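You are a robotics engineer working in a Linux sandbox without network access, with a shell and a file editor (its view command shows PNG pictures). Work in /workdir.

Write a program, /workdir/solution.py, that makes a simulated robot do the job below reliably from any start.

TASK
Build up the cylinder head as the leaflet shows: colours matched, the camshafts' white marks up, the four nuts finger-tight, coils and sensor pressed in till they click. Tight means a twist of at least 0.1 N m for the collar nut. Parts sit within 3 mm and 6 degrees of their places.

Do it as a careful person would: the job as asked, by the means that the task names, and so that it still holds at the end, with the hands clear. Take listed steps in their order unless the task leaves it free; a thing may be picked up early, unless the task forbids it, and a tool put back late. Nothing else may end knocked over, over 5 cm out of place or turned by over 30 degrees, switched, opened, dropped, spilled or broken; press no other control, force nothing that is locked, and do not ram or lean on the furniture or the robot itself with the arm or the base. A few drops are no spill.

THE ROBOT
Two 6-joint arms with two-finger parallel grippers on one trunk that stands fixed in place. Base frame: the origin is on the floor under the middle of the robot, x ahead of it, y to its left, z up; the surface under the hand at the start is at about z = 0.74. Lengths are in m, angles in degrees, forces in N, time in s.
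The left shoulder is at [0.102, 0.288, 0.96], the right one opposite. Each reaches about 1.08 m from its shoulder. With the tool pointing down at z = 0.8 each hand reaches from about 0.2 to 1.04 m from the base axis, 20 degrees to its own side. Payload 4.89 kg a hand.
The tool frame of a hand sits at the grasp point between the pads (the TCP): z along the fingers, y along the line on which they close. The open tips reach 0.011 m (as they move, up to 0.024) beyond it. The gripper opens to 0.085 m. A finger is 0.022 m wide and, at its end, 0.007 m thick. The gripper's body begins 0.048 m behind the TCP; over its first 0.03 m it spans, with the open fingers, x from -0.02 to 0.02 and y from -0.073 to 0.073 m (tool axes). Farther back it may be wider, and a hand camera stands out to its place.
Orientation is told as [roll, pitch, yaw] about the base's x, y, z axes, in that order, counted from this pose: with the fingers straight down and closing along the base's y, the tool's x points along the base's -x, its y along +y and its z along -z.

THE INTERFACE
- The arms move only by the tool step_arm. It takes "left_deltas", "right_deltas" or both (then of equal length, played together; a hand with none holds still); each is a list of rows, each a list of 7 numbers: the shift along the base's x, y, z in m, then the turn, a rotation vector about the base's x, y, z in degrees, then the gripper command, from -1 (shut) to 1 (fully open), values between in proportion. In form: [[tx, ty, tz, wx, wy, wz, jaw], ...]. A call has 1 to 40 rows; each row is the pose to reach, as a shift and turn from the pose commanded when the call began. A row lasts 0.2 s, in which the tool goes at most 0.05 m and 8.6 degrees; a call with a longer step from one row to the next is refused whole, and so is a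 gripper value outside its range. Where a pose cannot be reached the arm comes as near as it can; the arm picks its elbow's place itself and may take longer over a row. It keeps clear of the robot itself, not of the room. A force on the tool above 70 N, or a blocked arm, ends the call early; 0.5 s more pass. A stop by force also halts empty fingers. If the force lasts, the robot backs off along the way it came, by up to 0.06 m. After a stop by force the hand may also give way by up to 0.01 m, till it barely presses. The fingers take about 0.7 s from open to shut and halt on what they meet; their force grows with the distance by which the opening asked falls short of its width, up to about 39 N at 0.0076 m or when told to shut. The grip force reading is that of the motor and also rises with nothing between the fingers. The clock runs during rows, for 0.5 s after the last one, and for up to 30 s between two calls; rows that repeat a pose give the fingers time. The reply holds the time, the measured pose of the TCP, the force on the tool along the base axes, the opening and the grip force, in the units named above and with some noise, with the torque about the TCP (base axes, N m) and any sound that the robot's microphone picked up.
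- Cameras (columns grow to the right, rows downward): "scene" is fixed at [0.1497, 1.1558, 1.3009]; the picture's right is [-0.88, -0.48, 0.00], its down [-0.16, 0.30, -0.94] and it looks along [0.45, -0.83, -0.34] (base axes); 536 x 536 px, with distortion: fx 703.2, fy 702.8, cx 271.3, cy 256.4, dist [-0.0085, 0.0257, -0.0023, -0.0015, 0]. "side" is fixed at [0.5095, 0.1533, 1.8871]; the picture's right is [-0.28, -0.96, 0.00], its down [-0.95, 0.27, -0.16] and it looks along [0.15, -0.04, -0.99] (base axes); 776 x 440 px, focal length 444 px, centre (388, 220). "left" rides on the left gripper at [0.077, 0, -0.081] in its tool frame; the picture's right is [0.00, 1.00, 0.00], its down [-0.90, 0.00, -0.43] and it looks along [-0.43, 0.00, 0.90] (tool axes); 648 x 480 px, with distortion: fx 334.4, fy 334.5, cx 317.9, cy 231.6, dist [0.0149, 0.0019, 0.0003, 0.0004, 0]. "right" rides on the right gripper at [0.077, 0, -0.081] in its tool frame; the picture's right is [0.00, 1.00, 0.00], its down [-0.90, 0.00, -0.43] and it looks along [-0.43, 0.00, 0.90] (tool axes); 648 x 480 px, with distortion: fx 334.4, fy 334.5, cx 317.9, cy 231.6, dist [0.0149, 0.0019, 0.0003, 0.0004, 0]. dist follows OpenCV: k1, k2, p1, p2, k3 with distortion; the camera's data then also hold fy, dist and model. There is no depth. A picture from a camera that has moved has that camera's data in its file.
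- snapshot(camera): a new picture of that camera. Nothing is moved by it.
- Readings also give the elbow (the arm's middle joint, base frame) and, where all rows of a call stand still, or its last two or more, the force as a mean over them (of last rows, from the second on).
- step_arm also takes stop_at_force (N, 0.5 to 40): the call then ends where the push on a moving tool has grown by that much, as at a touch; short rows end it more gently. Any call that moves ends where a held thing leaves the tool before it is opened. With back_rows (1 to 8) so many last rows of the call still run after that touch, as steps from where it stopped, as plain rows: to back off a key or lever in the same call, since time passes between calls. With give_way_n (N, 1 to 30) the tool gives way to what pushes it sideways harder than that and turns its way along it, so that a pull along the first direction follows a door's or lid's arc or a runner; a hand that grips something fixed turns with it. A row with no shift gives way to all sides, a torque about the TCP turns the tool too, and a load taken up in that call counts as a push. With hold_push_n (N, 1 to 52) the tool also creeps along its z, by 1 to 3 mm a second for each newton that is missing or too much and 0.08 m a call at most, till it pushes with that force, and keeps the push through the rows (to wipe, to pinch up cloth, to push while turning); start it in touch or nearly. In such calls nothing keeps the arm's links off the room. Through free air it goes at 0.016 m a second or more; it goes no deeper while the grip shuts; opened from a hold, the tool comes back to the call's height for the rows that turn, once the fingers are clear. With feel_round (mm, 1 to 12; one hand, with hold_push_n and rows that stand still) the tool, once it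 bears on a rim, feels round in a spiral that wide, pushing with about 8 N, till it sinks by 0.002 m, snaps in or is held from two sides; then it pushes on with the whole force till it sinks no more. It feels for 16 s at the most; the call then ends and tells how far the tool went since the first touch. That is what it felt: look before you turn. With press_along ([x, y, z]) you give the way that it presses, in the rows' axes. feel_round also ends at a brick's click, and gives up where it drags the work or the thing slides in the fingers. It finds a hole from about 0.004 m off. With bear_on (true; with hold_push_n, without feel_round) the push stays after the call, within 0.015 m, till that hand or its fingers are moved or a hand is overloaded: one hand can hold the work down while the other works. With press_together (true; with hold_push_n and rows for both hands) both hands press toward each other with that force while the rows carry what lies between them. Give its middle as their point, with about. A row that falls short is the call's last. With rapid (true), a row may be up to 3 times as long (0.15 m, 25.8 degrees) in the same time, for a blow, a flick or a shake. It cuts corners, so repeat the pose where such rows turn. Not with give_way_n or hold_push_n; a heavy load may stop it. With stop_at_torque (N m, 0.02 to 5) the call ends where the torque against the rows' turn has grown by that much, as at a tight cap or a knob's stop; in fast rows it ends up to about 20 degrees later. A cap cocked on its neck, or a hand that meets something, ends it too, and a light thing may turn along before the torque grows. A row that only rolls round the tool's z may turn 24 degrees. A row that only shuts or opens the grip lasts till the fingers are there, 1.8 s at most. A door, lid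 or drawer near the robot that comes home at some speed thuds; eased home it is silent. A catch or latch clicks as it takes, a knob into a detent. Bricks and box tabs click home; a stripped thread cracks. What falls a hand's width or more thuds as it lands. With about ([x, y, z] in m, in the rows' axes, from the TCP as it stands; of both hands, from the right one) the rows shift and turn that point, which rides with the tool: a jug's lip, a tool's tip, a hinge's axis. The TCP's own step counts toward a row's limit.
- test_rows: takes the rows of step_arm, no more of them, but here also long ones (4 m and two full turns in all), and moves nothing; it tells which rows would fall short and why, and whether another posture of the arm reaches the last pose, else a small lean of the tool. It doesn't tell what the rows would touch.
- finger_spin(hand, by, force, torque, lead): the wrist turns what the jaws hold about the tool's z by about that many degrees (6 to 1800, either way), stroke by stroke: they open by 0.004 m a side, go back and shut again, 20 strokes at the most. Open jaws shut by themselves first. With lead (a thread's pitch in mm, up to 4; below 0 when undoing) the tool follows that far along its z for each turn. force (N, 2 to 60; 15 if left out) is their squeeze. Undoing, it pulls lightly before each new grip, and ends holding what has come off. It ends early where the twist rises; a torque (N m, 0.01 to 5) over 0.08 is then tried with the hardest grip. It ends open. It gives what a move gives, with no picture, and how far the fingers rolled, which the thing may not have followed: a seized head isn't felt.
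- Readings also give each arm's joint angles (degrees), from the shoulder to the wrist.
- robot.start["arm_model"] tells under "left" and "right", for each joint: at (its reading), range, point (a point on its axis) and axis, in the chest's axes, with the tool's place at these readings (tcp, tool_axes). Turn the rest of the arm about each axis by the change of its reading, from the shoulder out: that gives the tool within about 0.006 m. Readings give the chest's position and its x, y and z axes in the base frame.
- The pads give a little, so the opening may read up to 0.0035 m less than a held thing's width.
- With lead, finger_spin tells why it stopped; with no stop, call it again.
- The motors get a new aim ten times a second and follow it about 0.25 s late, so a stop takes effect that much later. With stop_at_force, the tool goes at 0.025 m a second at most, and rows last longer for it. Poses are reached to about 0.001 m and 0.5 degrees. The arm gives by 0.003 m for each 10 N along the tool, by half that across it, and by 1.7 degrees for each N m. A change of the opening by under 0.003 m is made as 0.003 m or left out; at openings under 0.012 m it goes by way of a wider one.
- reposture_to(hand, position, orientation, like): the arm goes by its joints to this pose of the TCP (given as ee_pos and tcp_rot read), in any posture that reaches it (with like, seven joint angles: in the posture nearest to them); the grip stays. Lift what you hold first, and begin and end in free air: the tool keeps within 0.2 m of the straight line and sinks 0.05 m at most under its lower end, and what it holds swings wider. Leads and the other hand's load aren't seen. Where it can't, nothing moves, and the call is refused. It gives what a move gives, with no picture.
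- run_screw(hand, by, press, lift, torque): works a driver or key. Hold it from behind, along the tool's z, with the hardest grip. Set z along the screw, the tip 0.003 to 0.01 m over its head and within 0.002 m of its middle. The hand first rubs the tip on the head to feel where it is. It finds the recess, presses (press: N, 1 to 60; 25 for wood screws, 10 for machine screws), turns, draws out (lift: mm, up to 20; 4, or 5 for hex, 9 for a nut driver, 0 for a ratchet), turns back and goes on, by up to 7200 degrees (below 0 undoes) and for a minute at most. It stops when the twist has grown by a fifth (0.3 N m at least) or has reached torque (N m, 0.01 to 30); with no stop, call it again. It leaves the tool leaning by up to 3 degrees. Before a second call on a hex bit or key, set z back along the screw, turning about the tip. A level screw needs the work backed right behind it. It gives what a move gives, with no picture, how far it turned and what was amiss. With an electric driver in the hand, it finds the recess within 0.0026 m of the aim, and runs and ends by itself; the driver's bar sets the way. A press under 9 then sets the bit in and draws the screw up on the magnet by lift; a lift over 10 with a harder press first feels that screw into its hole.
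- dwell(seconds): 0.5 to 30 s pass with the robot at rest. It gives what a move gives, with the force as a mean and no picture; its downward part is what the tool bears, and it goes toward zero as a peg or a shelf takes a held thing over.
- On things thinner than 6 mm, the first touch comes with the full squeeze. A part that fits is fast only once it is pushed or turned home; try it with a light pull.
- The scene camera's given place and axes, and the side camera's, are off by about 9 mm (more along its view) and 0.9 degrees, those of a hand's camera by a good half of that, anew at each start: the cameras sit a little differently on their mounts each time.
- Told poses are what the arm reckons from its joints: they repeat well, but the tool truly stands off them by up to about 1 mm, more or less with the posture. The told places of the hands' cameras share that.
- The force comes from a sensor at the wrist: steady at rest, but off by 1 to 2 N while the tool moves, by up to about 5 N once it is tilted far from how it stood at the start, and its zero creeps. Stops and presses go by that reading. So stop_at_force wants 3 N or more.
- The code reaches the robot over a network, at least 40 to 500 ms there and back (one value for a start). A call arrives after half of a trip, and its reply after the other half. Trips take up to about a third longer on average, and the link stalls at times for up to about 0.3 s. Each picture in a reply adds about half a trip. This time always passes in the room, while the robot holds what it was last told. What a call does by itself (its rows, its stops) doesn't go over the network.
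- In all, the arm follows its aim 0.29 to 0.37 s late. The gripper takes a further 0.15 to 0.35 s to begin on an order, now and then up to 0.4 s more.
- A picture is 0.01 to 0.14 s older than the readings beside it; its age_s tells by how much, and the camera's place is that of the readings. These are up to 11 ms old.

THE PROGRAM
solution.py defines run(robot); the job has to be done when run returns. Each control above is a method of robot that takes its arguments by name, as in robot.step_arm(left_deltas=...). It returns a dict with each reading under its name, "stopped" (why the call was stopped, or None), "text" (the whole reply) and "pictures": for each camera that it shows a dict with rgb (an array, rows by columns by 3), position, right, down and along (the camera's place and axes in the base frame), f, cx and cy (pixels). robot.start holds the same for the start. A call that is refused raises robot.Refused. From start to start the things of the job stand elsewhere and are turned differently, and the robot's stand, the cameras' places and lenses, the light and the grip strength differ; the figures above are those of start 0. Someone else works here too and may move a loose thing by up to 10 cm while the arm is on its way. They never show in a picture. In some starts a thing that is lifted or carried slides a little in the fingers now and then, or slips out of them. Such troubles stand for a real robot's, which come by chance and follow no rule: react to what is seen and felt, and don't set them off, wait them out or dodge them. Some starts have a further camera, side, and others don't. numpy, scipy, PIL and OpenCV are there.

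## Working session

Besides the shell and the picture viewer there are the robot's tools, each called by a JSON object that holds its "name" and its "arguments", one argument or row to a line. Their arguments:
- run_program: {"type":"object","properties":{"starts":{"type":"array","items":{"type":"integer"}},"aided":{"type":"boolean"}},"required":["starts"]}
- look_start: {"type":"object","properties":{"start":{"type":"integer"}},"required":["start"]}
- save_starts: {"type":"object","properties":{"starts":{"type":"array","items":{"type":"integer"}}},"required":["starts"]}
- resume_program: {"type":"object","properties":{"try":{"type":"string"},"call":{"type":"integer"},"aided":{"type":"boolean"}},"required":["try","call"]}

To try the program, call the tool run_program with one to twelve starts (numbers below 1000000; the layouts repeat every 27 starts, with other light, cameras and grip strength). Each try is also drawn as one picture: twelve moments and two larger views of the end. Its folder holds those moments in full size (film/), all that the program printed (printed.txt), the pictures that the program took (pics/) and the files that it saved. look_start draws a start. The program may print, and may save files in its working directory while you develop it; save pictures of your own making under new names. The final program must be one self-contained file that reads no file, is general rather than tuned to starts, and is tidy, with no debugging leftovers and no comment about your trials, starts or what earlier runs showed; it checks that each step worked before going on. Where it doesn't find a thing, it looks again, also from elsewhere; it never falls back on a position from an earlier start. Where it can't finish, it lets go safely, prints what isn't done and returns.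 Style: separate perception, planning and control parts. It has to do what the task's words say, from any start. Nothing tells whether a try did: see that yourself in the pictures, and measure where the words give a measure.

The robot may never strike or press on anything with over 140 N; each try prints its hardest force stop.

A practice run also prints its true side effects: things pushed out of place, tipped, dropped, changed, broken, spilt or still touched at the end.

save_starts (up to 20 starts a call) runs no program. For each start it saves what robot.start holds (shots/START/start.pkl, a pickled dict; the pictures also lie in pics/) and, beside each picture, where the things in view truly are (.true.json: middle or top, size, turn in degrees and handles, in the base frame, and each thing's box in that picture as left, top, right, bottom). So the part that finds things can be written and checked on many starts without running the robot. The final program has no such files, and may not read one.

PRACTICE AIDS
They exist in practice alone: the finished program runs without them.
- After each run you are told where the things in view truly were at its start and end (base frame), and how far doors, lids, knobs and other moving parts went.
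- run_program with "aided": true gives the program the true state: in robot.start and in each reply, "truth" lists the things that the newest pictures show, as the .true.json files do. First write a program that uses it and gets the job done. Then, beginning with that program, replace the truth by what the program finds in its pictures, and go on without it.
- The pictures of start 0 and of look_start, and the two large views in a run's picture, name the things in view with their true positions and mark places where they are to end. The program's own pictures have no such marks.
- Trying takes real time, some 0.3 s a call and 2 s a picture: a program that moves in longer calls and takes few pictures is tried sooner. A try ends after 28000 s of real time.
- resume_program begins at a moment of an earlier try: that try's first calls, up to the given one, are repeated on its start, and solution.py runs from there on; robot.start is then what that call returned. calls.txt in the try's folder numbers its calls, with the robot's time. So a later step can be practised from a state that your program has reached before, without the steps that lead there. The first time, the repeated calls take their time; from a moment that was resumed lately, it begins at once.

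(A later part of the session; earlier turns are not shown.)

{"name": "run_program", "arguments": {
  "starts": [135,136,137,138,139,140,141,142,143,144,145,146]
}}

```text
start 135: the program ran to its end; ended at 1830 s after 509 calls; force stops 0; side effects: none; picture: runs/020_start135/film.png
truly, at the start (base frame, m): red-dot tappet middle [0.651, 0.185, 0.752], turned 75.0 degrees; red-dot tappet middle [0.661, 0.016, 0.752], turned 11.0 degrees; red-dot tappet middle [0.622, 0.405, 0.752], turned 56.0 degrees; red-dot tappet middle [0.704, 0.218, 0.752], turned -57.0 degrees; red-band camshaft middle [0.783, 0.305, 0.771], turned -89.0 degrees; blue-dot tappet middle [0.681, 0.331, 0.752], turned 171.0 degrees; blue-dot tappet middle [0.593, 0.116, 0.752], turned -51.0 degrees; blue-dot tappet middle [0.635, -0.077, 0.752], turned -2.0 degrees; blue-dot tappet middle [0.626, 0.353, 0.752], turned -116.0 degrees; blue-band camshaft middle [0.855, 0.306, 0.771], turned -89.0 degrees; bearing bridge middle [0.79, -0.2, 0.75], turned -98.0 degrees; bearing bridge middle [1.009, -0.29, 0.75], turned 139.0 degrees; collar nut middle [0.636, -0.193, 0.747], turned -139.0 degrees; collar nut middle [0.925, 0.041, 0.747], turned -25.0 degrees; collar nut middle [0.932, -0.07, 0.747], turned -103.0 degrees; collar nut middle [0.87, -0.365, 0.747], turned -38.0 degrees
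truly, at the end (base frame, m): red-dot tappet middle [0.729, -0.037, 0.803], turned 122.0 degrees; red-dot tappet middle [0.729, 0.087, 0.803], turned 104.0 degrees; red-dot tappet middle [0.729, -0.003, 0.803], turned -23.0 degrees; red-dot tappet middle [0.729, 0.053, 0.803], turned -110.0 degrees; red-band camshaft middle [0.729, 0.017, 0.829], turned -90.0 degrees; blue-dot tappet middle [0.801, 0.053, 0.803], turned -172.0 degrees; blue-dot tappet middle [0.801, -0.037, 0.803], turned 4.0 degrees; blue-dot tappet middle [0.801, 0.087, 0.803], turned 72.0 degrees; blue-dot tappet middle [0.801, -0.003, 0.803], turned 174.0 degrees; blue-band camshaft middle [0.801, 0.017, 0.829], turned -90.0 degrees; bearing bridge middle [0.765, 0.115, 0.839], turned -90.0 degrees; bearing bridge middle [0.766, -0.065, 0.839], turned 90.0 degrees; collar nut middle [0.825, -0.065, 0.856], turned -145.0 degrees; collar nut middle [0.825, 0.115, 0.856], turned -55.0 degrees; collar nut middle [0.705, 0.115, 0.856], turned -138.0 degrees; collar nut middle [0.705, -0.065, 0.856], turned -18.0 degrees
The cylinder head is built up.

start 136: the program ran to its end; ended at 1868 s after 551 calls; force stops 0; side effects: none; picture: runs/020_start136/film.png
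truly, at the start (base frame, m): red-dot tappet middle [0.542, 0.276, 0.752], turned -25.0 degrees; red-dot tappet middle [0.61, 0.11, 0.752], turned -70.0 degrees; red-dot tappet middle [0.584, 0.052, 0.752], turned -17.0 degrees; red-dot tappet middle [0.536, -0.08, 0.752], turned -82.0 degrees; red-band camshaft middle [0.857, 0.05, 0.759], turned -83.0 degrees; blue-dot tappet middle [0.649, 0.198, 0.752], turned 85.0 degrees; blue-dot tappet middle [0.547, 0.175, 0.752], turned 150.0 degrees; blue-dot tappet middle [0.585, -0.014, 0.752], turned -172.0 degrees; blue-dot tappet middle [0.521, 0.022, 0.752], turned -6.0 degrees; blue-band camshaft middle [0.789, 0.338, 0.764], turned 3.0 degrees; bearing bridge middle [0.795, -0.195, 0.75], turned 125.0 degrees; bearing bridge middle [0.59, -0.277, 0.75], turned -5.0 degrees; collar nut middle [0.665, -0.137, 0.747], turned 38.0 degrees; collar nut middle [0.642, -0.372, 0.747], turned 47.0 degrees; collar nut middle [0.881, -0.095, 0.747], turned 162.0 degrees; collar nut middle [0.686, -0.178, 0.747], turned -119.0 degrees
truly, at the end (base frame, m): red-dot tappet middle [0.679, -0.003, 0.803], turned -82.0 degrees; red-dot tappet middle [0.679, -0.037, 0.803], turned -151.0 degrees; red-dot tappet middle [0.679, 0.087, 0.803], turned 59.0 degrees; red-dot tappet middle [0.679, 0.053, 0.803], turned -49.0 degrees; red-band camshaft middle [0.679, 0.017, 0.829], turned -90.0 degrees; blue-dot tappet middle [0.751, -0.037, 0.803], turned 4.0 degrees; blue-dot tappet middle [0.751, -0.003, 0.803], turned 99.0 degrees; blue-dot tappet middle [0.751, 0.087, 0.803], turned 133.0 degrees; blue-dot tappet middle [0.751, 0.053, 0.803], turned -37.0 degrees; blue-band camshaft middle [0.751, 0.016, 0.829], turned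 -90.0 degrees; bearing bridge middle [0.716, 0.115, 0.839], turned 90.0 degrees; bearing bridge middle [0.715, -0.065, 0.839], turned 90.0 degrees; collar nut middle [0.775, 0.115, 0.856], turned 65.0 degrees; collar nut middle [0.655, -0.065, 0.856], turned 42.0 degrees; collar nut middle [0.655, 0.115, 0.856], turned 162.0 degrees; collar nut middle [0.775, -0.065, 0.856], turned 27.0 degrees
The cylinder head is built up.

start 137: the program ran to its end; ended at 1771 s after 529 calls; force stops 0; side effects: none; picture: runs/020_start137/film.png
truly, at the start (base frame, m): red-dot tappet middle [0.591, 0.15, 0.752], turned -64.0 degrees; red-dot tappet middle [0.605, 0.372, 0.752], turned 95.0 degrees; red-dot tappet middle [0.58, 0.063, 0.752], turned -126.0 degrees; red-dot tappet middle [0.598, 0.286, 0.752], turned 43.0 degrees; red-band camshaft middle [0.809, 0.263, 0.771], turned -89.0 degrees; blue-dot tappet middle [0.688, 0.268, 0.752], turned -22.0 degrees; blue-dot tappet middle [1.057, 0.239, 0.752], turned 59.0 degrees; blue-dot tappet middle [0.651, 0.041, 0.752], turned 5.0 degrees; blue-dot tappet middle [0.701, 0.129, 0.752], turned 38.0 degrees; blue-band camshaft middle [0.881, 0.264, 0.771], turned -89.0 degrees; bearing bridge middle [0.929, -0.185, 0.75], turned 165.0 degrees; bearing bridge middle [0.613, -0.091, 0.75], turned 128.0 degrees; collar nut middle [0.775, -0.239, 0.747], turned -31.0 degrees; collar nut middle [0.842, -0.237, 0.747], turned -179.0 degrees; collar nut middle [0.742, -0.429, 0.747], turned -39.0 degrees; collar nut middle [0.686, -0.479, 0.747], turned 129.0 degrees
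truly, at the end (base frame, m): red-dot tappet middle [0.729, -0.087, 0.803], turned -139.0 degrees; red-dot tappet middle [0.729, -0.053, 0.803], turned 32.0 degrees; red-dot tappet middle [0.729, 0.037, 0.803], turned 158.0 degrees; red-dot tappet middle [0.729, 0.003, 0.803], turned -16.0 degrees; red-band camshaft middle [0.729, -0.033, 0.829], turned -90.0 degrees; blue-dot tappet middle [0.801, 0.003, 0.803], turned -85.0 degrees; blue-dot tappet middle [0.801, -0.053, 0.803], turned 10.0 degrees; blue-dot tappet middle [0.801, 0.037, 0.803], turned -80.0 degrees; blue-dot tappet middle [0.801, -0.087, 0.803], turned 70.0 degrees; blue-band camshaft middle [0.801, -0.034, 0.829], turned -90.0 degrees; bearing bridge middle [0.765, -0.115, 0.839], turned 90.0 degrees; bearing bridge middle [0.765, 0.065, 0.839], turned 90.0 degrees; collar nut middle [0.825, 0.065, 0.856], turned -67.0 degrees; collar nut middle [0.705, 0.065, 0.856], turned -166.0 degrees; collar nut middle [0.825, -0.115, 0.856], turned -23.0 degrees; collar nut middle [0.705, -0.115, 0.856], turned 150.0 degrees
The cylinder head is built up.

start 138: the program ran to its end; ended at 1690 s after 519 calls; force stops 0; side effects: none; picture: runs/020_start138/film.png
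truly, at the start (base frame, m): red-dot tappet middle [0.639, 0.031, 0.752], turned -12.0 degrees; red-dot tappet middle [0.639, -0.167, 0.752], turned 157.0 degrees; red-dot tappet middle [0.65, 0.213, 0.752], turned 119.0 degrees; red-dot tappet middle [0.643, 0.091, 0.752], turned 91.0 degrees; red-band camshaft middle [0.79, 0.134, 0.771], turned -102.0 degrees; blue-dot tappet middle [0.683, 0.16, 0.752], turned -89.0 degrees; blue-dot tappet middle [0.962, 0.182, 0.752], turned -160.0 degrees; blue-dot tappet middle [0.594, 0.082, 0.752], turned -22.0 degrees; blue-dot tappet middle [0.58, -0.081, 0.752], turned 50.0 degrees; blue-band camshaft middle [0.86, 0.119, 0.771], turned -102.0 degrees; bearing bridge middle [0.938, -0.137, 0.75], turned 176.0 degrees; bearing bridge middle [0.85, -0.289, 0.75], turned 90.0 degrees; collar nut middle [0.65, -0.114, 0.747], turned 100.0 degrees; collar nut middle [0.65, -0.498, 0.747], turned -64.0 degrees; collar nut middle [0.589, -0.483, 0.747], turned -38.0 degrees; collar nut middle [0.671, -0.3, 0.747], turned 122.0 degrees
truly, at the end (base frame, m): red-dot tappet middle [0.729, -0.187, 0.803], turned 50.0 degrees; red-dot tappet middle [0.729, -0.063, 0.803], turned -126.0 degrees; red-dot tappet middle [0.729, -0.153, 0.803], turned 148.0 degrees; red-dot tappet middle [0.729, -0.097, 0.803], turned 120.0 degrees; red-band camshaft middle [0.729, -0.133, 0.829], turned -90.0 degrees; blue-dot tappet middle [0.801, -0.097, 0.803], turned -54.0 degrees; blue-dot tappet middle [0.801, -0.153, 0.803], turned 155.0 degrees; blue-dot tappet middle [0.801, -0.187, 0.803], turned 37.0 degrees; blue-dot tappet middle [0.801, -0.063, 0.803], turned 127.0 degrees; blue-band camshaft middle [0.801, -0.133, 0.829],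 turned -90.0 degrees; bearing bridge middle [0.766, -0.035, 0.839], turned 90.0 degrees; bearing bridge middle [0.766, -0.215, 0.839], turned 90.0 degrees; collar nut middle [0.825, -0.035, 0.856], turned 95.0 degrees; collar nut middle [0.825, -0.215, 0.856], turned 174.0 degrees; collar nut middle [0.705, -0.215, 0.856], turned -65.0 degrees; collar nut middle [0.705, -0.035, 0.856], turned 120.0 degrees
The cylinder head is built up.

start 139: the program ran to its end; ended at 1776 s after 531 calls; force stops 0; side effects: none; picture: runs/020_start139/film.png
truly, at the start (base frame, m): red-dot tappet middle [0.76, 0.087, 0.752], turned -107.0 degrees; red-dot tappet middle [0.662, 0.041, 0.752], turned -46.0 degrees; red-dot tappet middle [0.796, -0.237, 0.752], turned 75.0 degrees; red-dot tappet middle [0.922, -0.017, 0.752], turned 170.0 degrees; red-band camshaft middle [0.851, 0.18, 0.771], turned -96.0 degrees; blue-dot tappet middle [0.75, 0.183, 0.752], turned -132.0 degrees; blue-dot tappet middle [1.032, 0.171, 0.752], turned 66.0 degrees; blue-dot tappet middle [0.658, 0.22, 0.752], turned 25.0 degrees; blue-dot tappet middle [0.651, 0.147, 0.752], turned -104.0 degrees; blue-band camshaft middle [0.923, 0.172, 0.771], turned -96.0 degrees; bearing bridge middle [0.902, -0.235, 0.75], turned 172.0 degrees; bearing bridge middle [1.018, -0.219, 0.75], turned 151.0 degrees; collar nut middle [0.634, -0.174, 0.747], turned -14.0 degrees; collar nut middle [0.627, -0.063, 0.747], turned -93.0 degrees; collar nut middle [0.777, -0.46, 0.747], turned 29.0 degrees; collar nut middle [0.719, -0.492, 0.747], turned -115.0 degrees
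truly, at the end (base frame, m): red-dot tappet middle [0.779, -0.137, 0.803], turned -73.0 degrees; red-dot tappet middle [0.779, -0.047, 0.803], turned -16.0 degrees; red-dot tappet middle [0.779, -0.013, 0.803], turned 116.0 degrees; red-dot tappet middle [0.779, -0.103, 0.803], turned -132.0 degrees; red-band camshaft middle [0.779, -0.084, 0.829], turned -90.0 degrees; blue-dot tappet middle [0.851, -0.013, 0.803], turned 144.0 degrees; blue-dot tappet middle [0.851, -0.103, 0.803], turned 99.0 degrees; blue-dot tappet middle [0.851, -0.047, 0.803], turned 37.0 degrees; blue-dot tappet middle [0.851, -0.137, 0.803], turned -45.0 degrees; blue-band camshaft middle [0.851, -0.084, 0.829], turned -90.0 degrees; bearing bridge middle [0.816, 0.015, 0.839], turned 90.0 degrees; bearing bridge middle [0.815, -0.165, 0.839], turned 90.0 degrees; collar nut middle [0.755, 0.015, 0.856], turned -19.0 degrees; collar nut middle [0.875, 0.015, 0.856], turned 96.0 degrees; collar nut middle [0.875, -0.165, 0.856], turned 92.0 degrees; collar nut middle [0.755, -0.165, 0.856], turned -95.0 degrees
The cylinder head is built up.

start 140: the program ran to its end; ended at 1848 s after 476 calls; force stops 0; side effects: none; picture: runs/020_start140/film.png
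truly, at the start (base frame, m): red-dot tappet middle [0.531, 0.283, 0.752], turned -36.0 degrees; red-dot tappet middle [0.545, 0.071, 0.752], turned 105.0 degrees; red-dot tappet middle [0.535, 0.134, 0.752], turned 128.0 degrees; red-dot tappet middle [0.894, 0.047, 0.752], turned 60.0 degrees; red-band camshaft middle [0.747, 0.232, 0.771], turned -95.0 degrees; blue-dot tappet middle [0.964, 0.143, 0.752], turned 55.0 degrees; blue-dot tappet middle [0.515, 0.01, 0.752], turned -111.0 degrees; blue-dot tappet middle [0.588, 0.27, 0.752], turned 179.0 degrees; blue-dot tappet middle [0.618, 0.139, 0.752], turned 61.0 degrees; blue-band camshaft middle [0.818, 0.225, 0.771], turned -95.0 degrees; bearing bridge middle [0.665, -0.43, 0.75], turned 88.0 degrees; bearing bridge middle [0.575, -0.085, 0.75], turned 136.0 degrees; collar nut middle [0.567, -0.173, 0.747], turned -107.0 degrees; collar nut middle [0.615, -0.309, 0.747], turned 158.0 degrees; collar nut middle [0.768, -0.215, 0.747], turned 72.0 degrees; collar nut middle [0.97, -0.368, 0.747], turned 33.0 degrees
truly, at the end (base frame, m): red-dot tappet middle [0.679, -0.053, 0.803], turned -22.0 degrees; red-dot tappet middle [0.679, -0.087, 0.803], turned 157.0 degrees; red-dot tappet middle [0.679, 0.003, 0.803], turned 142.0 degrees; red-dot tappet middle [0.679, 0.037, 0.803], turned -18.0 degrees; red-band camshaft middle [0.679, -0.033, 0.829], turned -90.0 degrees; blue-dot tappet middle [0.751, 0.003, 0.803], turned 9.0 degrees; blue-dot tappet middle [0.751, -0.087, 0.803], turned -45.0 degrees; blue-dot tappet middle [0.751, -0.053, 0.803], turned -152.0 degrees; blue-dot tappet middle [0.751, 0.037, 0.803], turned 96.0 degrees; blue-band camshaft middle [0.751, -0.033, 0.829], turned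 -90.0 degrees; bearing bridge middle [0.715, -0.115, 0.839], turned 91.0 degrees; bearing bridge middle [0.715, 0.065, 0.839], turned 90.0 degrees; collar nut middle [0.655, 0.065, 0.856], turned -108.0 degrees; collar nut middle [0.775, -0.115, 0.856], turned 155.0 degrees; collar nut middle [0.775, 0.065, 0.856], turned 18.0 degrees; collar nut middle [0.655, -0.115, 0.856], turned 27.0 degrees
The cylinder head is built up.

start 141: the program ran to its end; ended at 1609 s after 515 calls; force stops 0; side effects: none; picture: runs/020_start141/film.png
truly, at the start (base frame, m): red-dot tappet middle [0.584, 0.158, 0.752], turned 138.0 degrees; red-dot tappet middle [0.575, 0.084, 0.752], turned -138.0 degrees; red-dot tappet middle [0.503, 0.187, 0.752], turned -126.0 degrees; red-dot tappet middle [0.868, -0.01, 0.752], turned 93.0 degrees; red-band camshaft middle [0.821, 0.237, 0.771], turned -91.0 degrees; blue-dot tappet middle [0.682, 0.159, 0.752], turned 23.0 degrees; blue-dot tappet middle [0.579, -0.011, 0.752], turned -150.0 degrees; blue-dot tappet middle [0.657, 0.29, 0.752], turned 37.0 degrees; blue-dot tappet middle [0.577, 0.271, 0.752], turned 21.0 degrees; blue-band camshaft middle [0.892, 0.236, 0.771], turned -91.0 degrees; bearing bridge middle [0.635, -0.2, 0.75], turned -103.0 degrees; bearing bridge middle [0.883, -0.152, 0.75], turned -23.0 degrees; collar nut middle [0.581, -0.442, 0.747], turned -88.0 degrees; collar nut middle [0.723, -0.256, 0.747], turned 172.0 degrees; collar nut middle [0.573, -0.13, 0.747], turned -88.0 degrees; collar nut middle [0.608, -0.09, 0.747], turned -35.0 degrees
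truly, at the end (base frame, m): red-dot tappet middle [0.679, 0.003, 0.803], turned 161.0 degrees; red-dot tappet middle [0.679, -0.087, 0.803], turned -81.0 degrees; red-dot tappet middle [0.679, -0.053, 0.803], turned -114.0 degrees; red-dot tappet middle [0.679, 0.037, 0.803], turned 163.0 degrees; red-band camshaft middle [0.679, -0.033, 0.829], turned -90.0 degrees; blue-dot tappet middle [0.751, -0.087, 0.803], turned 82.0 degrees; blue-dot tappet middle [0.751, 0.037, 0.803], turned -87.0 degrees; blue-dot tappet middle [0.751, 0.003, 0.803], turned -29.0 degrees; blue-dot tappet middle [0.751, -0.053, 0.803], turned 34.0 degrees; blue-band camshaft middle [0.751, -0.033, 0.829], turned -90.0 degrees; bearing bridge middle [0.716, 0.065, 0.839], turned -90.0 degrees; bearing bridge middle [0.715, -0.115, 0.839], turned -90.0 degrees; collar nut middle [0.655, -0.115, 0.856], turned -123.0 degrees; collar nut middle [0.775, -0.115, 0.856], turned 153.0 degrees; collar nut middle [0.655, 0.065, 0.856], turned -78.0 degrees; collar nut middle [0.775, 0.065, 0.856], turned -11.0 degrees
The cylinder head is built up.

start 142: the program ran to its end; ended at 1841 s after 551 calls; force stops 0; side effects: none; picture: runs/020_start142/film.png
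truly, at the start (base frame, m): red-dot tappet middle [0.59, 0.007, 0.752], turned -151.0 degrees; red-dot tappet middle [0.592, 0.105, 0.752], turned 127.0 degrees; red-dot tappet middle [0.975, 0.016, 0.752], turned 129.0 degrees; red-dot tappet middle [0.613, 0.29, 0.752], turned -55.0 degrees; red-band camshaft middle [0.78, 0.179, 0.771], turned -77.0 degrees; blue-dot tappet middle [0.666, 0.077, 0.752], turned 112.0 degrees; blue-dot tappet middle [0.62, 0.232, 0.752], turned 126.0 degrees; blue-dot tappet middle [0.921, -0.02, 0.752], turned 28.0 degrees; blue-dot tappet middle [0.647, 0.157, 0.752], turned -79.0 degrees; blue-band camshaft middle [0.851, 0.195, 0.771], turned -77.0 degrees; bearing bridge middle [0.641, -0.401, 0.75], turned 158.0 degrees; bearing bridge middle [0.922, -0.142, 0.75], turned -81.0 degrees; collar nut middle [0.602, -0.058, 0.747], turned -38.0 degrees; collar nut middle [0.826, -0.494, 0.747], turned 123.0 degrees; collar nut middle [1.036, -0.433, 0.747], turned -73.0 degrees; collar nut middle [0.804, -0.278, 0.747], turned -29.0 degrees
truly, at the end (base frame, m): red-dot tappet middle [0.729, -0.013, 0.803], turned -95.0 degrees; red-dot tappet middle [0.729, -0.137, 0.803], turned -179.0 degrees; red-dot tappet middle [0.729, -0.103, 0.803], turned 164.0 degrees; red-dot tappet middle [0.729, -0.047, 0.803], turned -41.0 degrees; red-band camshaft middle [0.729, -0.083, 0.829], turned -90.0 degrees; blue-dot tappet middle [0.801, -0.013, 0.803], turned 130.0 degrees; blue-dot tappet middle [0.801, -0.047, 0.803], turned 149.0 degrees; blue-dot tappet middle [0.801, -0.103, 0.803], turned 66.0 degrees; blue-dot tappet middle [0.801, -0.137, 0.803], turned -16.0 degrees; blue-band camshaft middle [0.801, -0.083, 0.829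], turned -90.0 degrees; bearing bridge middle [0.765, -0.165, 0.839], turned 90.0 degrees; bearing bridge middle [0.766, 0.015, 0.839], turned -90.0 degrees; collar nut middle [0.825, 0.015, 0.856], turned -53.0 degrees; collar nut middle [0.825, -0.165, 0.856], turned 155.0 degrees; collar nut middle [0.705, -0.165, 0.856], turned -71.0 degrees; collar nut middle [0.705, 0.015, 0.856], turned -18.0 degrees
The cylinder head is built up.

start 143: the program ran to its end; ended at 1681 s after 518 calls; force stops 0; side effects: none; picture: runs/020_start143/film.png
truly, at the start (base frame, m): red-dot tappet middle [0.67, 0.284, 0.752], turned 86.0 degrees; red-dot tappet middle [0.573, -0.092, 0.752], turned 176.0 degrees; red-dot tappet middle [0.594, 0.036, 0.752], turned -135.0 degrees; red-dot tappet middle [0.594, 0.253, 0.752], turned 70.0 degrees; red-band camshaft middle [0.779, 0.242, 0.771], turned -91.0 degrees; blue-dot tappet middle [0.659, 0.111, 0.752], turned -69.0 degrees; blue-dot tappet middle [0.949, 0.107, 0.752], turned 131.0 degrees; blue-dot tappet middle [0.701, 0.216, 0.752], turned -130.0 degrees; blue-dot tappet middle [0.626, -0.043, 0.752], turned -51.0 degrees; blue-band camshaft middle [0.942, 0.272, 0.759], turned 88.0 degrees; bearing bridge middle [0.648, -0.152, 0.75], turned -19.0 degrees; bearing bridge middle [0.945, -0.117, 0.75], turned 117.0 degrees; collar nut middle [0.923, 0.029, 0.747], turned 179.0 degrees; collar nut middle [0.761, -0.28, 0.747], turned -163.0 degrees; collar nut middle [0.613, -0.278, 0.747], turned -126.0 degrees; collar nut middle [0.584, -0.212, 0.747], turned -33.0 degrees
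truly, at the end (base frame, m): red-dot tappet middle [0.729, 0.003, 0.803], turned 20.0 degrees; red-dot tappet middle [0.729, -0.087, 0.803], turned -107.0 degrees; red-dot tappet middle [0.729, 0.037, 0.803], turned -80.0 degrees; red-dot tappet middle [0.729, -0.053, 0.803], turned 89.0 degrees; red-band camshaft middle [0.729, -0.033, 0.829], turned -90.0 degrees; blue-dot tappet middle [0.801, -0.087, 0.803], turned 27.0 degrees; blue-dot tappet middle [0.801, 0.003, 0.803], turned 84.0 degrees; blue-dot tappet middle [0.801, -0.053, 0.803], turned 173.0 degrees; blue-dot tappet middle [0.801, 0.037, 0.803], turned 15.0 degrees; blue-band camshaft middle [0.801, -0.033, 0.829], turned -90.0 degrees; bearing bridge middle [0.766, 0.065, 0.839], turned -90.0 degrees; bearing bridge middle [0.765, -0.115, 0.839], turned 90.0 degrees; collar nut middle [0.825, 0.065, 0.856], turned 125.0 degrees; collar nut middle [0.705, 0.065, 0.856], turned -137.0 degrees; collar nut middle [0.705, -0.115, 0.856], turned -152.0 degrees; collar nut middle [0.825, -0.115, 0.856], turned -26.0 degrees
The cylinder head is built up.

start 144: the program ran to its end; ended at 1809 s after 559 calls; force stops 0; side effects: none; picture: runs/020_start144/film.png
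truly, at the start (base frame, m): red-dot tappet middle [0.587, 0.411, 0.752], turned 161.0 degrees; red-dot tappet middle [0.604, 0.05, 0.752], turned 9.0 degrees; red-dot tappet middle [0.664, 0.314, 0.752], turned -147.0 degrees; red-dot tappet middle [0.529, 0.155, 0.752], turned 53.0 degrees; red-band camshaft middle [0.912, 0.27, 0.759], turned -92.0 degrees; blue-dot tappet middle [0.526, 0.026, 0.752], turned 130.0 degrees; blue-dot tappet middle [0.586, 0.178, 0.752], turned -160.0 degrees; blue-dot tappet middle [0.671, 0.366, 0.752], turned 134.0 degrees; blue-dot tappet middle [0.899, -0.069, 0.752], turned -156.0 degrees; blue-band camshaft middle [0.825, 0.273, 0.771], turned -92.0 degrees; bearing bridge middle [0.873, -0.185, 0.75], turned 90.0 degrees; bearing bridge middle [0.846, 0.038, 0.75], turned -170.0 degrees; collar nut middle [0.714, -0.221, 0.747], turned 125.0 degrees; collar nut middle [0.719, -0.366, 0.747], turned 98.0 degrees; collar nut middle [0.655, -0.411, 0.747], turned 60.0 degrees; collar nut middle [0.768, -0.164, 0.747], turned 113.0 degrees
truly, at the end (base frame, m): red-dot tappet middle [0.679, -0.003, 0.803], turned 89.0 degrees; red-dot tappet middle [0.679, 0.087, 0.803], turned 90.0 degrees; red-dot tappet middle [0.679, 0.053, 0.803], turned 150.0 degrees; red-band camshaft middle [0.679, 0.017, 0.829], turned -90.0 degrees; blue-dot tappet middle [0.751, 0.087, 0.803], turned -163.0 degrees; blue-dot tappet middle [0.751, -0.037, 0.803], turned -115.0 degrees; blue-dot tappet middle [0.751, 0.053, 0.803], turned 59.0 degrees; blue-dot tappet middle [0.751, -0.003, 0.803], turned -31.0 degrees; blue-band camshaft middle [0.751, 0.017, 0.829], turned -90.0 degrees; bearing bridge middle [0.716, -0.065, 0.839], turned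 90.0 degrees; bearing bridge middle [0.715, 0.115, 0.839], turned -90.0 degrees; collar nut middle [0.655, 0.115, 0.856], turned 104.0 degrees; collar nut middle [0.775, -0.065, 0.856], turned -46.0 degrees; collar nut middle [0.655, -0.065, 0.856], turned 102.0 degrees; collar nut middle [0.775, 0.115, 0.856], turned 110.0 degrees; ignition coil middle [0.715, -0.02, 0.827], turned -174.0 degrees
The cylinder head is built up.

start 145: the program ran to its end; ended at 1815 s after 527 calls; force stops 0; side effects: none; picture: runs/020_start145/film.png
truly, at the start (base frame, m): red-dot tappet middle [0.638, -0.138, 0.752], turned -131.0 degrees; red-dot tappet middle [0.592, -0.33, 0.752], turned 116.0 degrees; red-dot tappet middle [0.524, -0.346, 0.752], turned -35.0 degrees; red-dot tappet middle [0.662, -0.389, 0.752], turned 66.0 degrees; red-band camshaft middle [0.819, -0.4, 0.771], turned -136.0 degrees; blue-dot tappet middle [0.829, -0.26, 0.752], turned 165.0 degrees; blue-dot tappet middle [0.692, -0.197, 0.752], turned 84.0 degrees; blue-dot tappet middle [0.752, -0.553, 0.752], turned -133.0 degrees; blue-dot tappet middle [0.741, -0.606, 0.752], turned 132.0 degrees; blue-band camshaft middle [0.749, -0.239, 0.759], turned 42.0 degrees; bearing bridge middle [0.393, -0.522, 0.75], turned -61.0 degrees; bearing bridge middle [0.537, -0.722, 0.75], turned -73.0 degrees; collar nut middle [0.689, -0.553, 0.747], turned -96.0 degrees; collar nut middle [0.287, -0.786, 0.747], turned 54.0 degrees; collar nut middle [0.468, -0.418, 0.747], turned -48.0 degrees; collar nut middle [0.193, -0.621, 0.747], turned 14.0 degrees
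truly, at the end (base frame, m): red-dot tappet middle [0.514, -0.517, 0.803], turned -136.0 degrees; red-dot tappet middle [0.553, -0.478, 0.803], turned 140.0 degrees; red-dot tappet middle [0.489, -0.541, 0.803], turned 12.0 degrees; red-dot tappet middle [0.577, -0.454, 0.803], turned 122.0 degrees; red-band camshaft middle [0.527, -0.504, 0.829], turned -135.0 degrees; blue-dot tappet middle [0.564, -0.568, 0.803], turned 169.0 degrees; blue-dot tappet middle [0.604, -0.529, 0.803], turned 88.0 degrees; blue-dot tappet middle [0.628, -0.505, 0.803], turned -77.0 degrees; blue-dot tappet middle [0.541, -0.592, 0.803], turned -153.0 degrees; blue-band camshaft middle [0.579, -0.554, 0.829], turned -135.0 degrees; bearing bridge middle [0.623, -0.459, 0.839], turned -135.0 degrees; bearing bridge middle [0.496, -0.587, 0.839], turned -135.0 degrees; collar nut middle [0.665, -0.502, 0.856], turned -100.0 degrees; collar nut middle [0.538, -0.629, 0.856], turned 111.0 degrees; collar nut middle [0.58, -0.417, 0.856], turned -63.0 degrees; collar nut middle [0.453, -0.544, 0.856], turned 42.0 degrees
The cylinder head is built up.

start 146: the program ran to its end; ended at 2153 s after 612 calls; force stops 0; side effects: none; picture: runs/020_start146/film.png
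truly, at the start (base frame, m): red-dot tappet middle [0.618, 0.139, 0.752], turned -130.0 degrees; red-dot tappet middle [0.617, 0.083, 0.752], turned 83.0 degrees; red-dot tappet middle [0.638, 0.407, 0.752], turned 70.0 degrees; red-dot tappet middle [0.9, 0.022, 0.752], turned 83.0 degrees; red-band camshaft middle [0.778, 0.316, 0.771], turned -97.0 degrees; blue-dot tappet middle [0.619, 0.295, 0.752], turned 87.0 degrees; blue-dot tappet middle [0.623, 0.208, 0.752], turned -116.0 degrees; blue-dot tappet middle [0.605, 0.342, 0.752], turned 103.0 degrees; blue-dot tappet middle [0.838, -0.014, 0.752], turned 179.0 degrees; blue-band camshaft middle [0.85, 0.307, 0.771], turned -97.0 degrees; bearing bridge middle [0.763, -0.158, 0.75], turned -92.0 degrees; bearing bridge middle [0.839, -0.231, 0.75], turned -86.0 degrees; collar nut middle [0.539, -0.316, 0.747], turned -34.0 degrees; collar nut middle [0.594, -0.339, 0.747], turned 149.0 degrees; collar nut middle [0.542, 0.032, 0.747], turned -28.0 degrees; collar nut middle [0.536, -0.02, 0.747], turned -114.0 degrees
truly, at the end (base frame, m): red-dot tappet middle [0.679, 0.087, 0.803], turned 177.0 degrees; red-dot tappet middle [0.679, -0.003, 0.803], turned 146.0 degrees; red-dot tappet middle [0.679, 0.053, 0.803], turned 2.0 degrees; red-dot tappet middle [0.679, -0.037, 0.803], turned 6.0 degrees; red-band camshaft middle [0.679, 0.017, 0.829], turned -90.0 degrees; blue-dot tappet middle [0.751, -0.037, 0.803], turned -63.0 degrees; blue-dot tappet middle [0.751, 0.087, 0.803], turned -114.0 degrees; blue-band camshaft middle [0.751, 0.016, 0.829], turned -90.0 degrees; bearing bridge middle [0.716, 0.115, 0.839], turned -90.0 degrees; bearing bridge middle [0.716, -0.065, 0.839], turned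 -90.0 degrees; collar nut middle [0.655, -0.065, 0.856], turned -17.0 degrees; collar nut middle [0.775, -0.065, 0.856], turned 141.0 degrees; collar nut middle [0.655, 0.115, 0.856], turned -23.0 degrees; collar nut middle [0.775, 0.115, 0.856], turned -116.0 degrees; ignition coil middle [0.715, -0.02, 0.827], turned -39.0 degrees; ignition coil middle [0.715, 0.07, 0.827], turned -36.0 degrees
The cylinder head is built up.
```

```bash
cd /workdir; python3 dev/sum.py 020 | sed -e 's/ <[0-9]*> spun \([0-9]*\)[^#<]*/ spun \1/g' | tr '\n' ' ' | sed 's/=====/\n/g' | sed 's/  */ /g' | cut -c1-900; ls runs/020_start146 runs/020_start146/film
```

```text
 020_start135 layout 0 <45> found all head [765 25 805] [array([-0.04, 0.1 , -0.4]), array([0.04, -0.1 , 0.4])] #blue tappet 3: <101> FOUND blue tappet [637 256 751] [0. -0. 1.] 0.87 stage 0 #red camshaft: <244> w 0.0 34 stopped in row 5 (left hand): the held thing left the tool <244> TROUBLE the left arm did not get to its pose (stopped in row 5 (left hand): the held thing left the tool; the commanded pose is no <256> FOUND red camshaft [783 307 771] [0.8 0.6 0.] 0.59 stage 0 #nut 1: spun 2071 #nut 2: spun 2072 #nut 3: spun 2149 #nut 4: spun 2159 #coil 2: <463> w 0.0 34 stopped in row 7 (right hand): the held thing left the tool <463> TROUBLE the right arm did not get to its pose (stopped in row 7 (right hand): the held thing left the tool; the commanded pose is <475> FOUND coil [666 -340 753] [1. -0.01 0.06] 0.76 stage 0 <509> real time 1627 cpu 95 
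 020_start136 layout 1 <39> found all head [714 25 805] [array([0.31, -0.28, 0.27]), array([-0.31, 0.28, -0.27])] #blue tappet 2: <72> FELT ROUND [-0.54 0.3 0.16] [1.1 -0.3 0.9] #red tappet 1: <123> w 0.0 25 stopped in row 6 (left hand): the held thing left the tool <123> TROUBLE the left arm did not get to its pose (stopped in row 6 (left hand): the held thing left the tool; the commanded pose is no <138> FOUND red tappet [606 47 751] [0.03 0.03 1.] 0.8 stage 0 #red camshaft: <240> == left cost 2.0 final False lean 7 24 to [1. 0. 0.] #nut 1: spun 2152 #nut 2: spun 2152 #nut 3: spun 2255 #nut 4: spun 2162 #sensor: <415> FOUND sensor [648 -142 752] [1. 0.03 0.01] 0.69 stage 0 <418> == left cost 2.1 final False lean 13 12 to [1. 0. 0.] #coil 1: <459> == 1 left cost 1.8 final False lean 15 3 to [1. 0. 0.06] #coil 2: <506> == 2 right cost 2.4 final False lean 27 28 to [1. 0. 0.06] <551> real
 020_start137 layout 2 <44> found all head [765 -24 806] [array([-0.24, 0.28, -0.52]), array([0.24, -0.28, 0.52])] #blue tappet 2: <76> FELT ROUND [-0.04 -0.29 0.79] [0.4 0. 0.2] #blue tappet 4: <101> == 4 left cost 2.7 final False lean 24 24 to [0. 0. 1.] #nut 1: <294> w 0.0 30 stopped in row 16 (right hand): the held thing left the tool <294> TROUBLE the right arm did not get to its pose (stopped in row 16 (right hand): the held thing left the tool; the commanded pose is <306> FOUND nut [894 -127 746] [0.01 0.03 1.] 0.93 stage 0 spun 2185 #nut 2: spun 2179 #nut 3: spun 2154 #nut 4: <368> == nut 4 right cost 2.2 final False lean 24 24 to [0. 0. 1.] <392> w 0.0 30 stopped in row 16 (left hand): the held thing left the tool <392> TROUBLE the left arm did not get to its pose (stopped in row 16 (left hand): the held thing left the tool; the commanded pose is n <404> FOUND nut [631 6.63 747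]
 020_start138 layout 3 <45> found all head [765 -124 805] [array([-0.15, -0.44, -0.02]), array([0.15, 0.44, 0.02])] #blue camshaft: <196> == left cost 0.6 final False lean 1 0 to [1. -0. -0.] <235> TRUE UP 4.549072795914387 stroke 4.5 opening 0.0234 leans [15. 19] #nut 1: spun 2154 #nut 2: spun 2179 #nut 3: spun 2321 #nut 4: spun 2159 #coil 1: <421> == 1 right cost 2.0 final False lean 14 15 to [1. 0. 0.06] #coil 2: <464> == 2 right cost 1.9 final False lean 15 3 to [-1. -0. 0.06] <467> TROUBLE a has moved <470> == 2 right cost 1.9 final False lean 15 3 to [-1. -0. 0.06] <519> real time 1534 cpu 83 
 020_start139 layout 4 <67> found all head [815 -75 805] [array([-0.78, 0.54, -0.52]), array([0.78, -0.54, 0.52])] #blue tappet 4: <124> == 4 left cost 2.5 final False lean 24 24 to [0. 0. 1.] #red tappet 4: <208> == 4 right cost 4.8 final False lean 12 6 to [0. 0. 1.] #blue camshaft: <249> == left cost 0.9 final False lean 1 5 to [1. 0. 0.08] #red camshaft: <298> TROUBLE a has moved #bridge 2: <349> FELT ROUND [0.03 -0.31 1.48] [0.3 0.8 0.3] #nut 1: spun 2311 #nut 2: spun 2161 #nut 3: spun 2161 #nut 4: spun 2161 #coil 2: <531> real time 1601 cpu 106 
 020_start140 layout 5 <44> found all head [714 -24 805] [array([0.03, -0.14, 0.05]), array([-0.03, 0.14, -0.05])] #bridge 2: <270> FELT ROUND [0.33 -0.15 -0.29] [-1.6 -0.6 0.3] #nut 1: spun 2189 #nut 2: <312> FOUND nut [527 -137 746] [0.01 -0.01 1.] 0.87 stage 0 spun 2205 #nut 3: spun 2154 #nut 4: spun 2154 #sensor: <374> == right cost 2.7 final False lean 12 12 to [1. 0. 0.] #coil 2: <476> real time 1595 cpu 69 
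 020_start141 layout 6 <46> found all head [715 -25 806] [array([0.04, -0.04, -0.24]), array([-0.04, 0.04, 0.24])] #blue tappet 2: <79> FELT ROUND [-0.69 -1.88 1.52] [0. 0.3 0.6] #red tappet 2: <145> SLID [0.35 -0.02 3.38 0. -0.16 0.] #bridge 1: <249> w 0.0 35 stopped in row 11 (right hand): the held thing left the tool <249> TROUBLE the right arm did not get to its pose (stopped in row 11 (right hand): the held thing left the tool; the commanded pose is <261> FOUND bridge [692 -196 750] [-0. -0. 1.] 0.92 stage 0 <278> FOUND bridge [736 -227 749] [0.02 -0. 1.] 0.9 stage 0 #nut 1: spun 2163 #nut 2: spun 2153 #nut 3: spun 2153 #nut 4: <393> w 0.0 37 stopped in row 8 (right hand): the held thing left the tool <393> TROUBLE the right arm did not get to its pose (stopped in row 8 (right hand): the held thing left the tool; the commanded pose is <405> FOUND nut [621 -400 747] [0. -0.02 1.] 0.9
 020_start142 layout 7 <49> found all head [765 -75 805] [array([0.14, 0.26, 0.25]), array([-0.14, -0.26, -0.25])] #blue tappet 1: <68> FOUND blue tappet [1007. -54 751] [-0.05 -0.01 1.] 0.81 stage 0 #blue tappet 4: <128> == 4 right cost 2.6 final False lean 26 24 to [0. 0. 1.] <136> SLID [-0.35 -0.19 -0.24 -1.51 3.05 0.01] #red tappet 4: <218> == 4 right cost 2.7 final False lean 24 24 to [0. 0. 1.] #nut 1: spun 2176 #nut 2: spun 2160 #nut 3: <383> SLID [-0.57 0.13 -3.05 0.11 -1.36 -0.01] spun 2161 #nut 4: <396> == nut 4 right cost 2.2 final False lean 24 24 to [0. 0. 1.] <427> FELT ROUND [-0.3 -0.45 8.73] [0.6 0.2 0.2] <436> FELT ROUND [0.86 -0.18 8.64] [0.3 -0.4 0.5] spun 2141 #coil 2: <501> == 2 right cost 1.9 final False lean 15 3 to [-1. -0. 0.06] <551> real time 1621 cpu 90 
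 020_start143 layout 8 <46> found all head [765 -25 806] [array([0.27, -0.19, 0.07]), array([-0.27, 0.19, -0.07])] #nut 1: spun 2155 #nut 2: spun 2155 #nut 3: spun 2155 #nut 4: spun 2155 #sensor: <357> == right cost 2.0 final False lean 1 0 to [1. 0. 0.] <364> w 0.0 39 stopped in row 8 (right hand): the held thing left the tool <364> TROUBLE the right arm did not get to its pose (stopped in row 8 (right hand): the held thing left the tool; the commanded pose is <376> FOUND sensor [669 -338 751] [-1. -0.08 -0.] 0.82 stage 0 <378> == right cost 2.9 final False lean 12 12 to [-1. -0. 0.] #coil 2: <448> == 2 right cost 2.1 final False lean 15 3 to [1. 0. 0.06] <478> FOUND coil [655 188 753] [1. -0. 0.06] 0.73 stage 0 <491> SLID [0.02 -0.07 0.6 -0.4 -3.38 0.01] <518> real time 1532 cpu 84 
 020_start144 layout 9 <40> found all head [714 24 806] [array([-0.3 , -0.24, 0.35]), array([0.3 , 0.24, -0.35])] #blue tappet 3: <85> w 0.0 33 stopped in row 9 (right hand): the held thing left the tool <85> TROUBLE the right arm did not get to its pose (stopped in row 9 (right hand): the held thing left the tool; the commanded pose is <117> FOUND blue tappet [817 -160 754] [-1. 0. 0.01] 0.64 stage 1 #blue tappet 4: <142> == 4 right cost 4.8 final False lean 15 0 to [0. -1. 0.] <151> SLID [-0.74 0.09 -1.45 -0.31 -5.39 0.35] <160> == 4 right cost 5.2 final False lean 54 36 to [0. 0. 1.] #bridge 1: <322> FELT ROUND [0.55 -0.24 0.54] [0. -1.4 -0.3] #nut 1: <363> FELT ROUND [-0.16 -0.36 7.33] [0.8 1.4 1.3] spun 2152 #nut 2: spun 2152 #nut 3: spun 2254 #nut 4: <410> == nut 4 right cost 2.2 final False lean 24 24 to [0. 0. 1.] spun 2162 #sensor: <447> == right cost 2.0 final False lean 15 0 t
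 020_start145 layout 10 <40> found all head [558 -523. 805] [array([-0.4 , 0.07, -0.06]), array([0.4 , -0.07, 0.06])] #blue tappet 2: <73> FOUND blue tappet [689 -629 751] [0. -0.01 1.] 0.84 stage 0 #red tappet 3: <182> FELT ROUND [-0.9 -0.33 0.44] [1.6 -0.1 0.5] #nut 1: spun 2141 #nut 2: spun 2151 #nut 3: spun 2161 #nut 4: <350> TROUBLE the right arm did not get to its pose (None) <358> FOUND nut [193 -621 746] [0.01 0.02 1.] 0.9 stage 0 <360> == nut 4 right cost 3.0 final False lean 24 24 to [0. 0. 1.] spun 2161 #sensor: <396> == right cost 1.9 final False lean 12 12 to [-1. -0. 0.] #coil 1: <441> TROUBLE a has moved #coil 2: <476> == 2 right cost 2.2 final False lean 27 28 to [1. 0. 0.06] #blue camshaft: <527> real time 1616 cpu 86 
 020_start146 layout 11 <67> found all head [715 25 806] [array([-0.26, 0.41, -0.2]), array([0.26, -0.41, 0.2])] #red tappet 4: <198> == 4 right cost 2.7 final False lean 0 0 to [0. 0. 1.] #nut 1: <333> FELT ROUND [-0.36 0.06 8.86] [0.6 0. 0.9] <342> FELT ROUND [-0.73 0.05 8.82] [0.3 0.6 1.5] <348> FELT ROUND [-0.67 0.14 9.12] [0.1 0.2 0.4] <349> TROUBLE the nut 1 does not go in <369> FOUND nut [536 -19 747] [-0. 0.01 1.] 0.81 stage 0 spun 2150 #nut 2: spun 2175 #nut 3: <427> FOUND nut [570 -270 746] [0.01 -0.01 1.] 0.91 stage 0 spun 2176 #nut 4: <464> FOUND nut [539 -315 747] [-0.03 0.01 1.] 0.8 stage 0 spun 2160 #coil 1: <512> == 1 right cost 1.2 final False lean 3 3 to [1. 0. 0.06] #coil 2: <560> == 2 left cost 1.7 final False lean 4 3 to [-1. -0. 0.06] <612> real time 1802 cpu 106 
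runs/020_start146:
calls.txt
film
film.png
log.txt
pics
printed.txt
rec.pkl
solution.py
state_bluecamshaft.pkl
state_bluetappet1.pkl
state_bluetappet2.pkl
state_bluetappet3.pkl
state_bluetappet4.pkl
state_bridge1.pkl
state_bridge2.pkl
state_coil1.pkl
state_coil2.pkl
state_nut1.pkl
state_nut2.pkl
state_nut3.pkl
state_nut4.pkl
state_redcamshaft.pkl
state_redtappet1.pkl
state_redtappet2.pkl
state_redtappet3.pkl
state_redtappet4.pkl
state_sensor.pkl

runs/020_start146/film:
00_0s.png
01_47s.png
02_111s.png
03_189s.png
04_305s.png
05_437s.png
06_671s.png
07_937s.png
08_1246s.png
09_1547s.png
10_1936s.png
11_2153s.png
```

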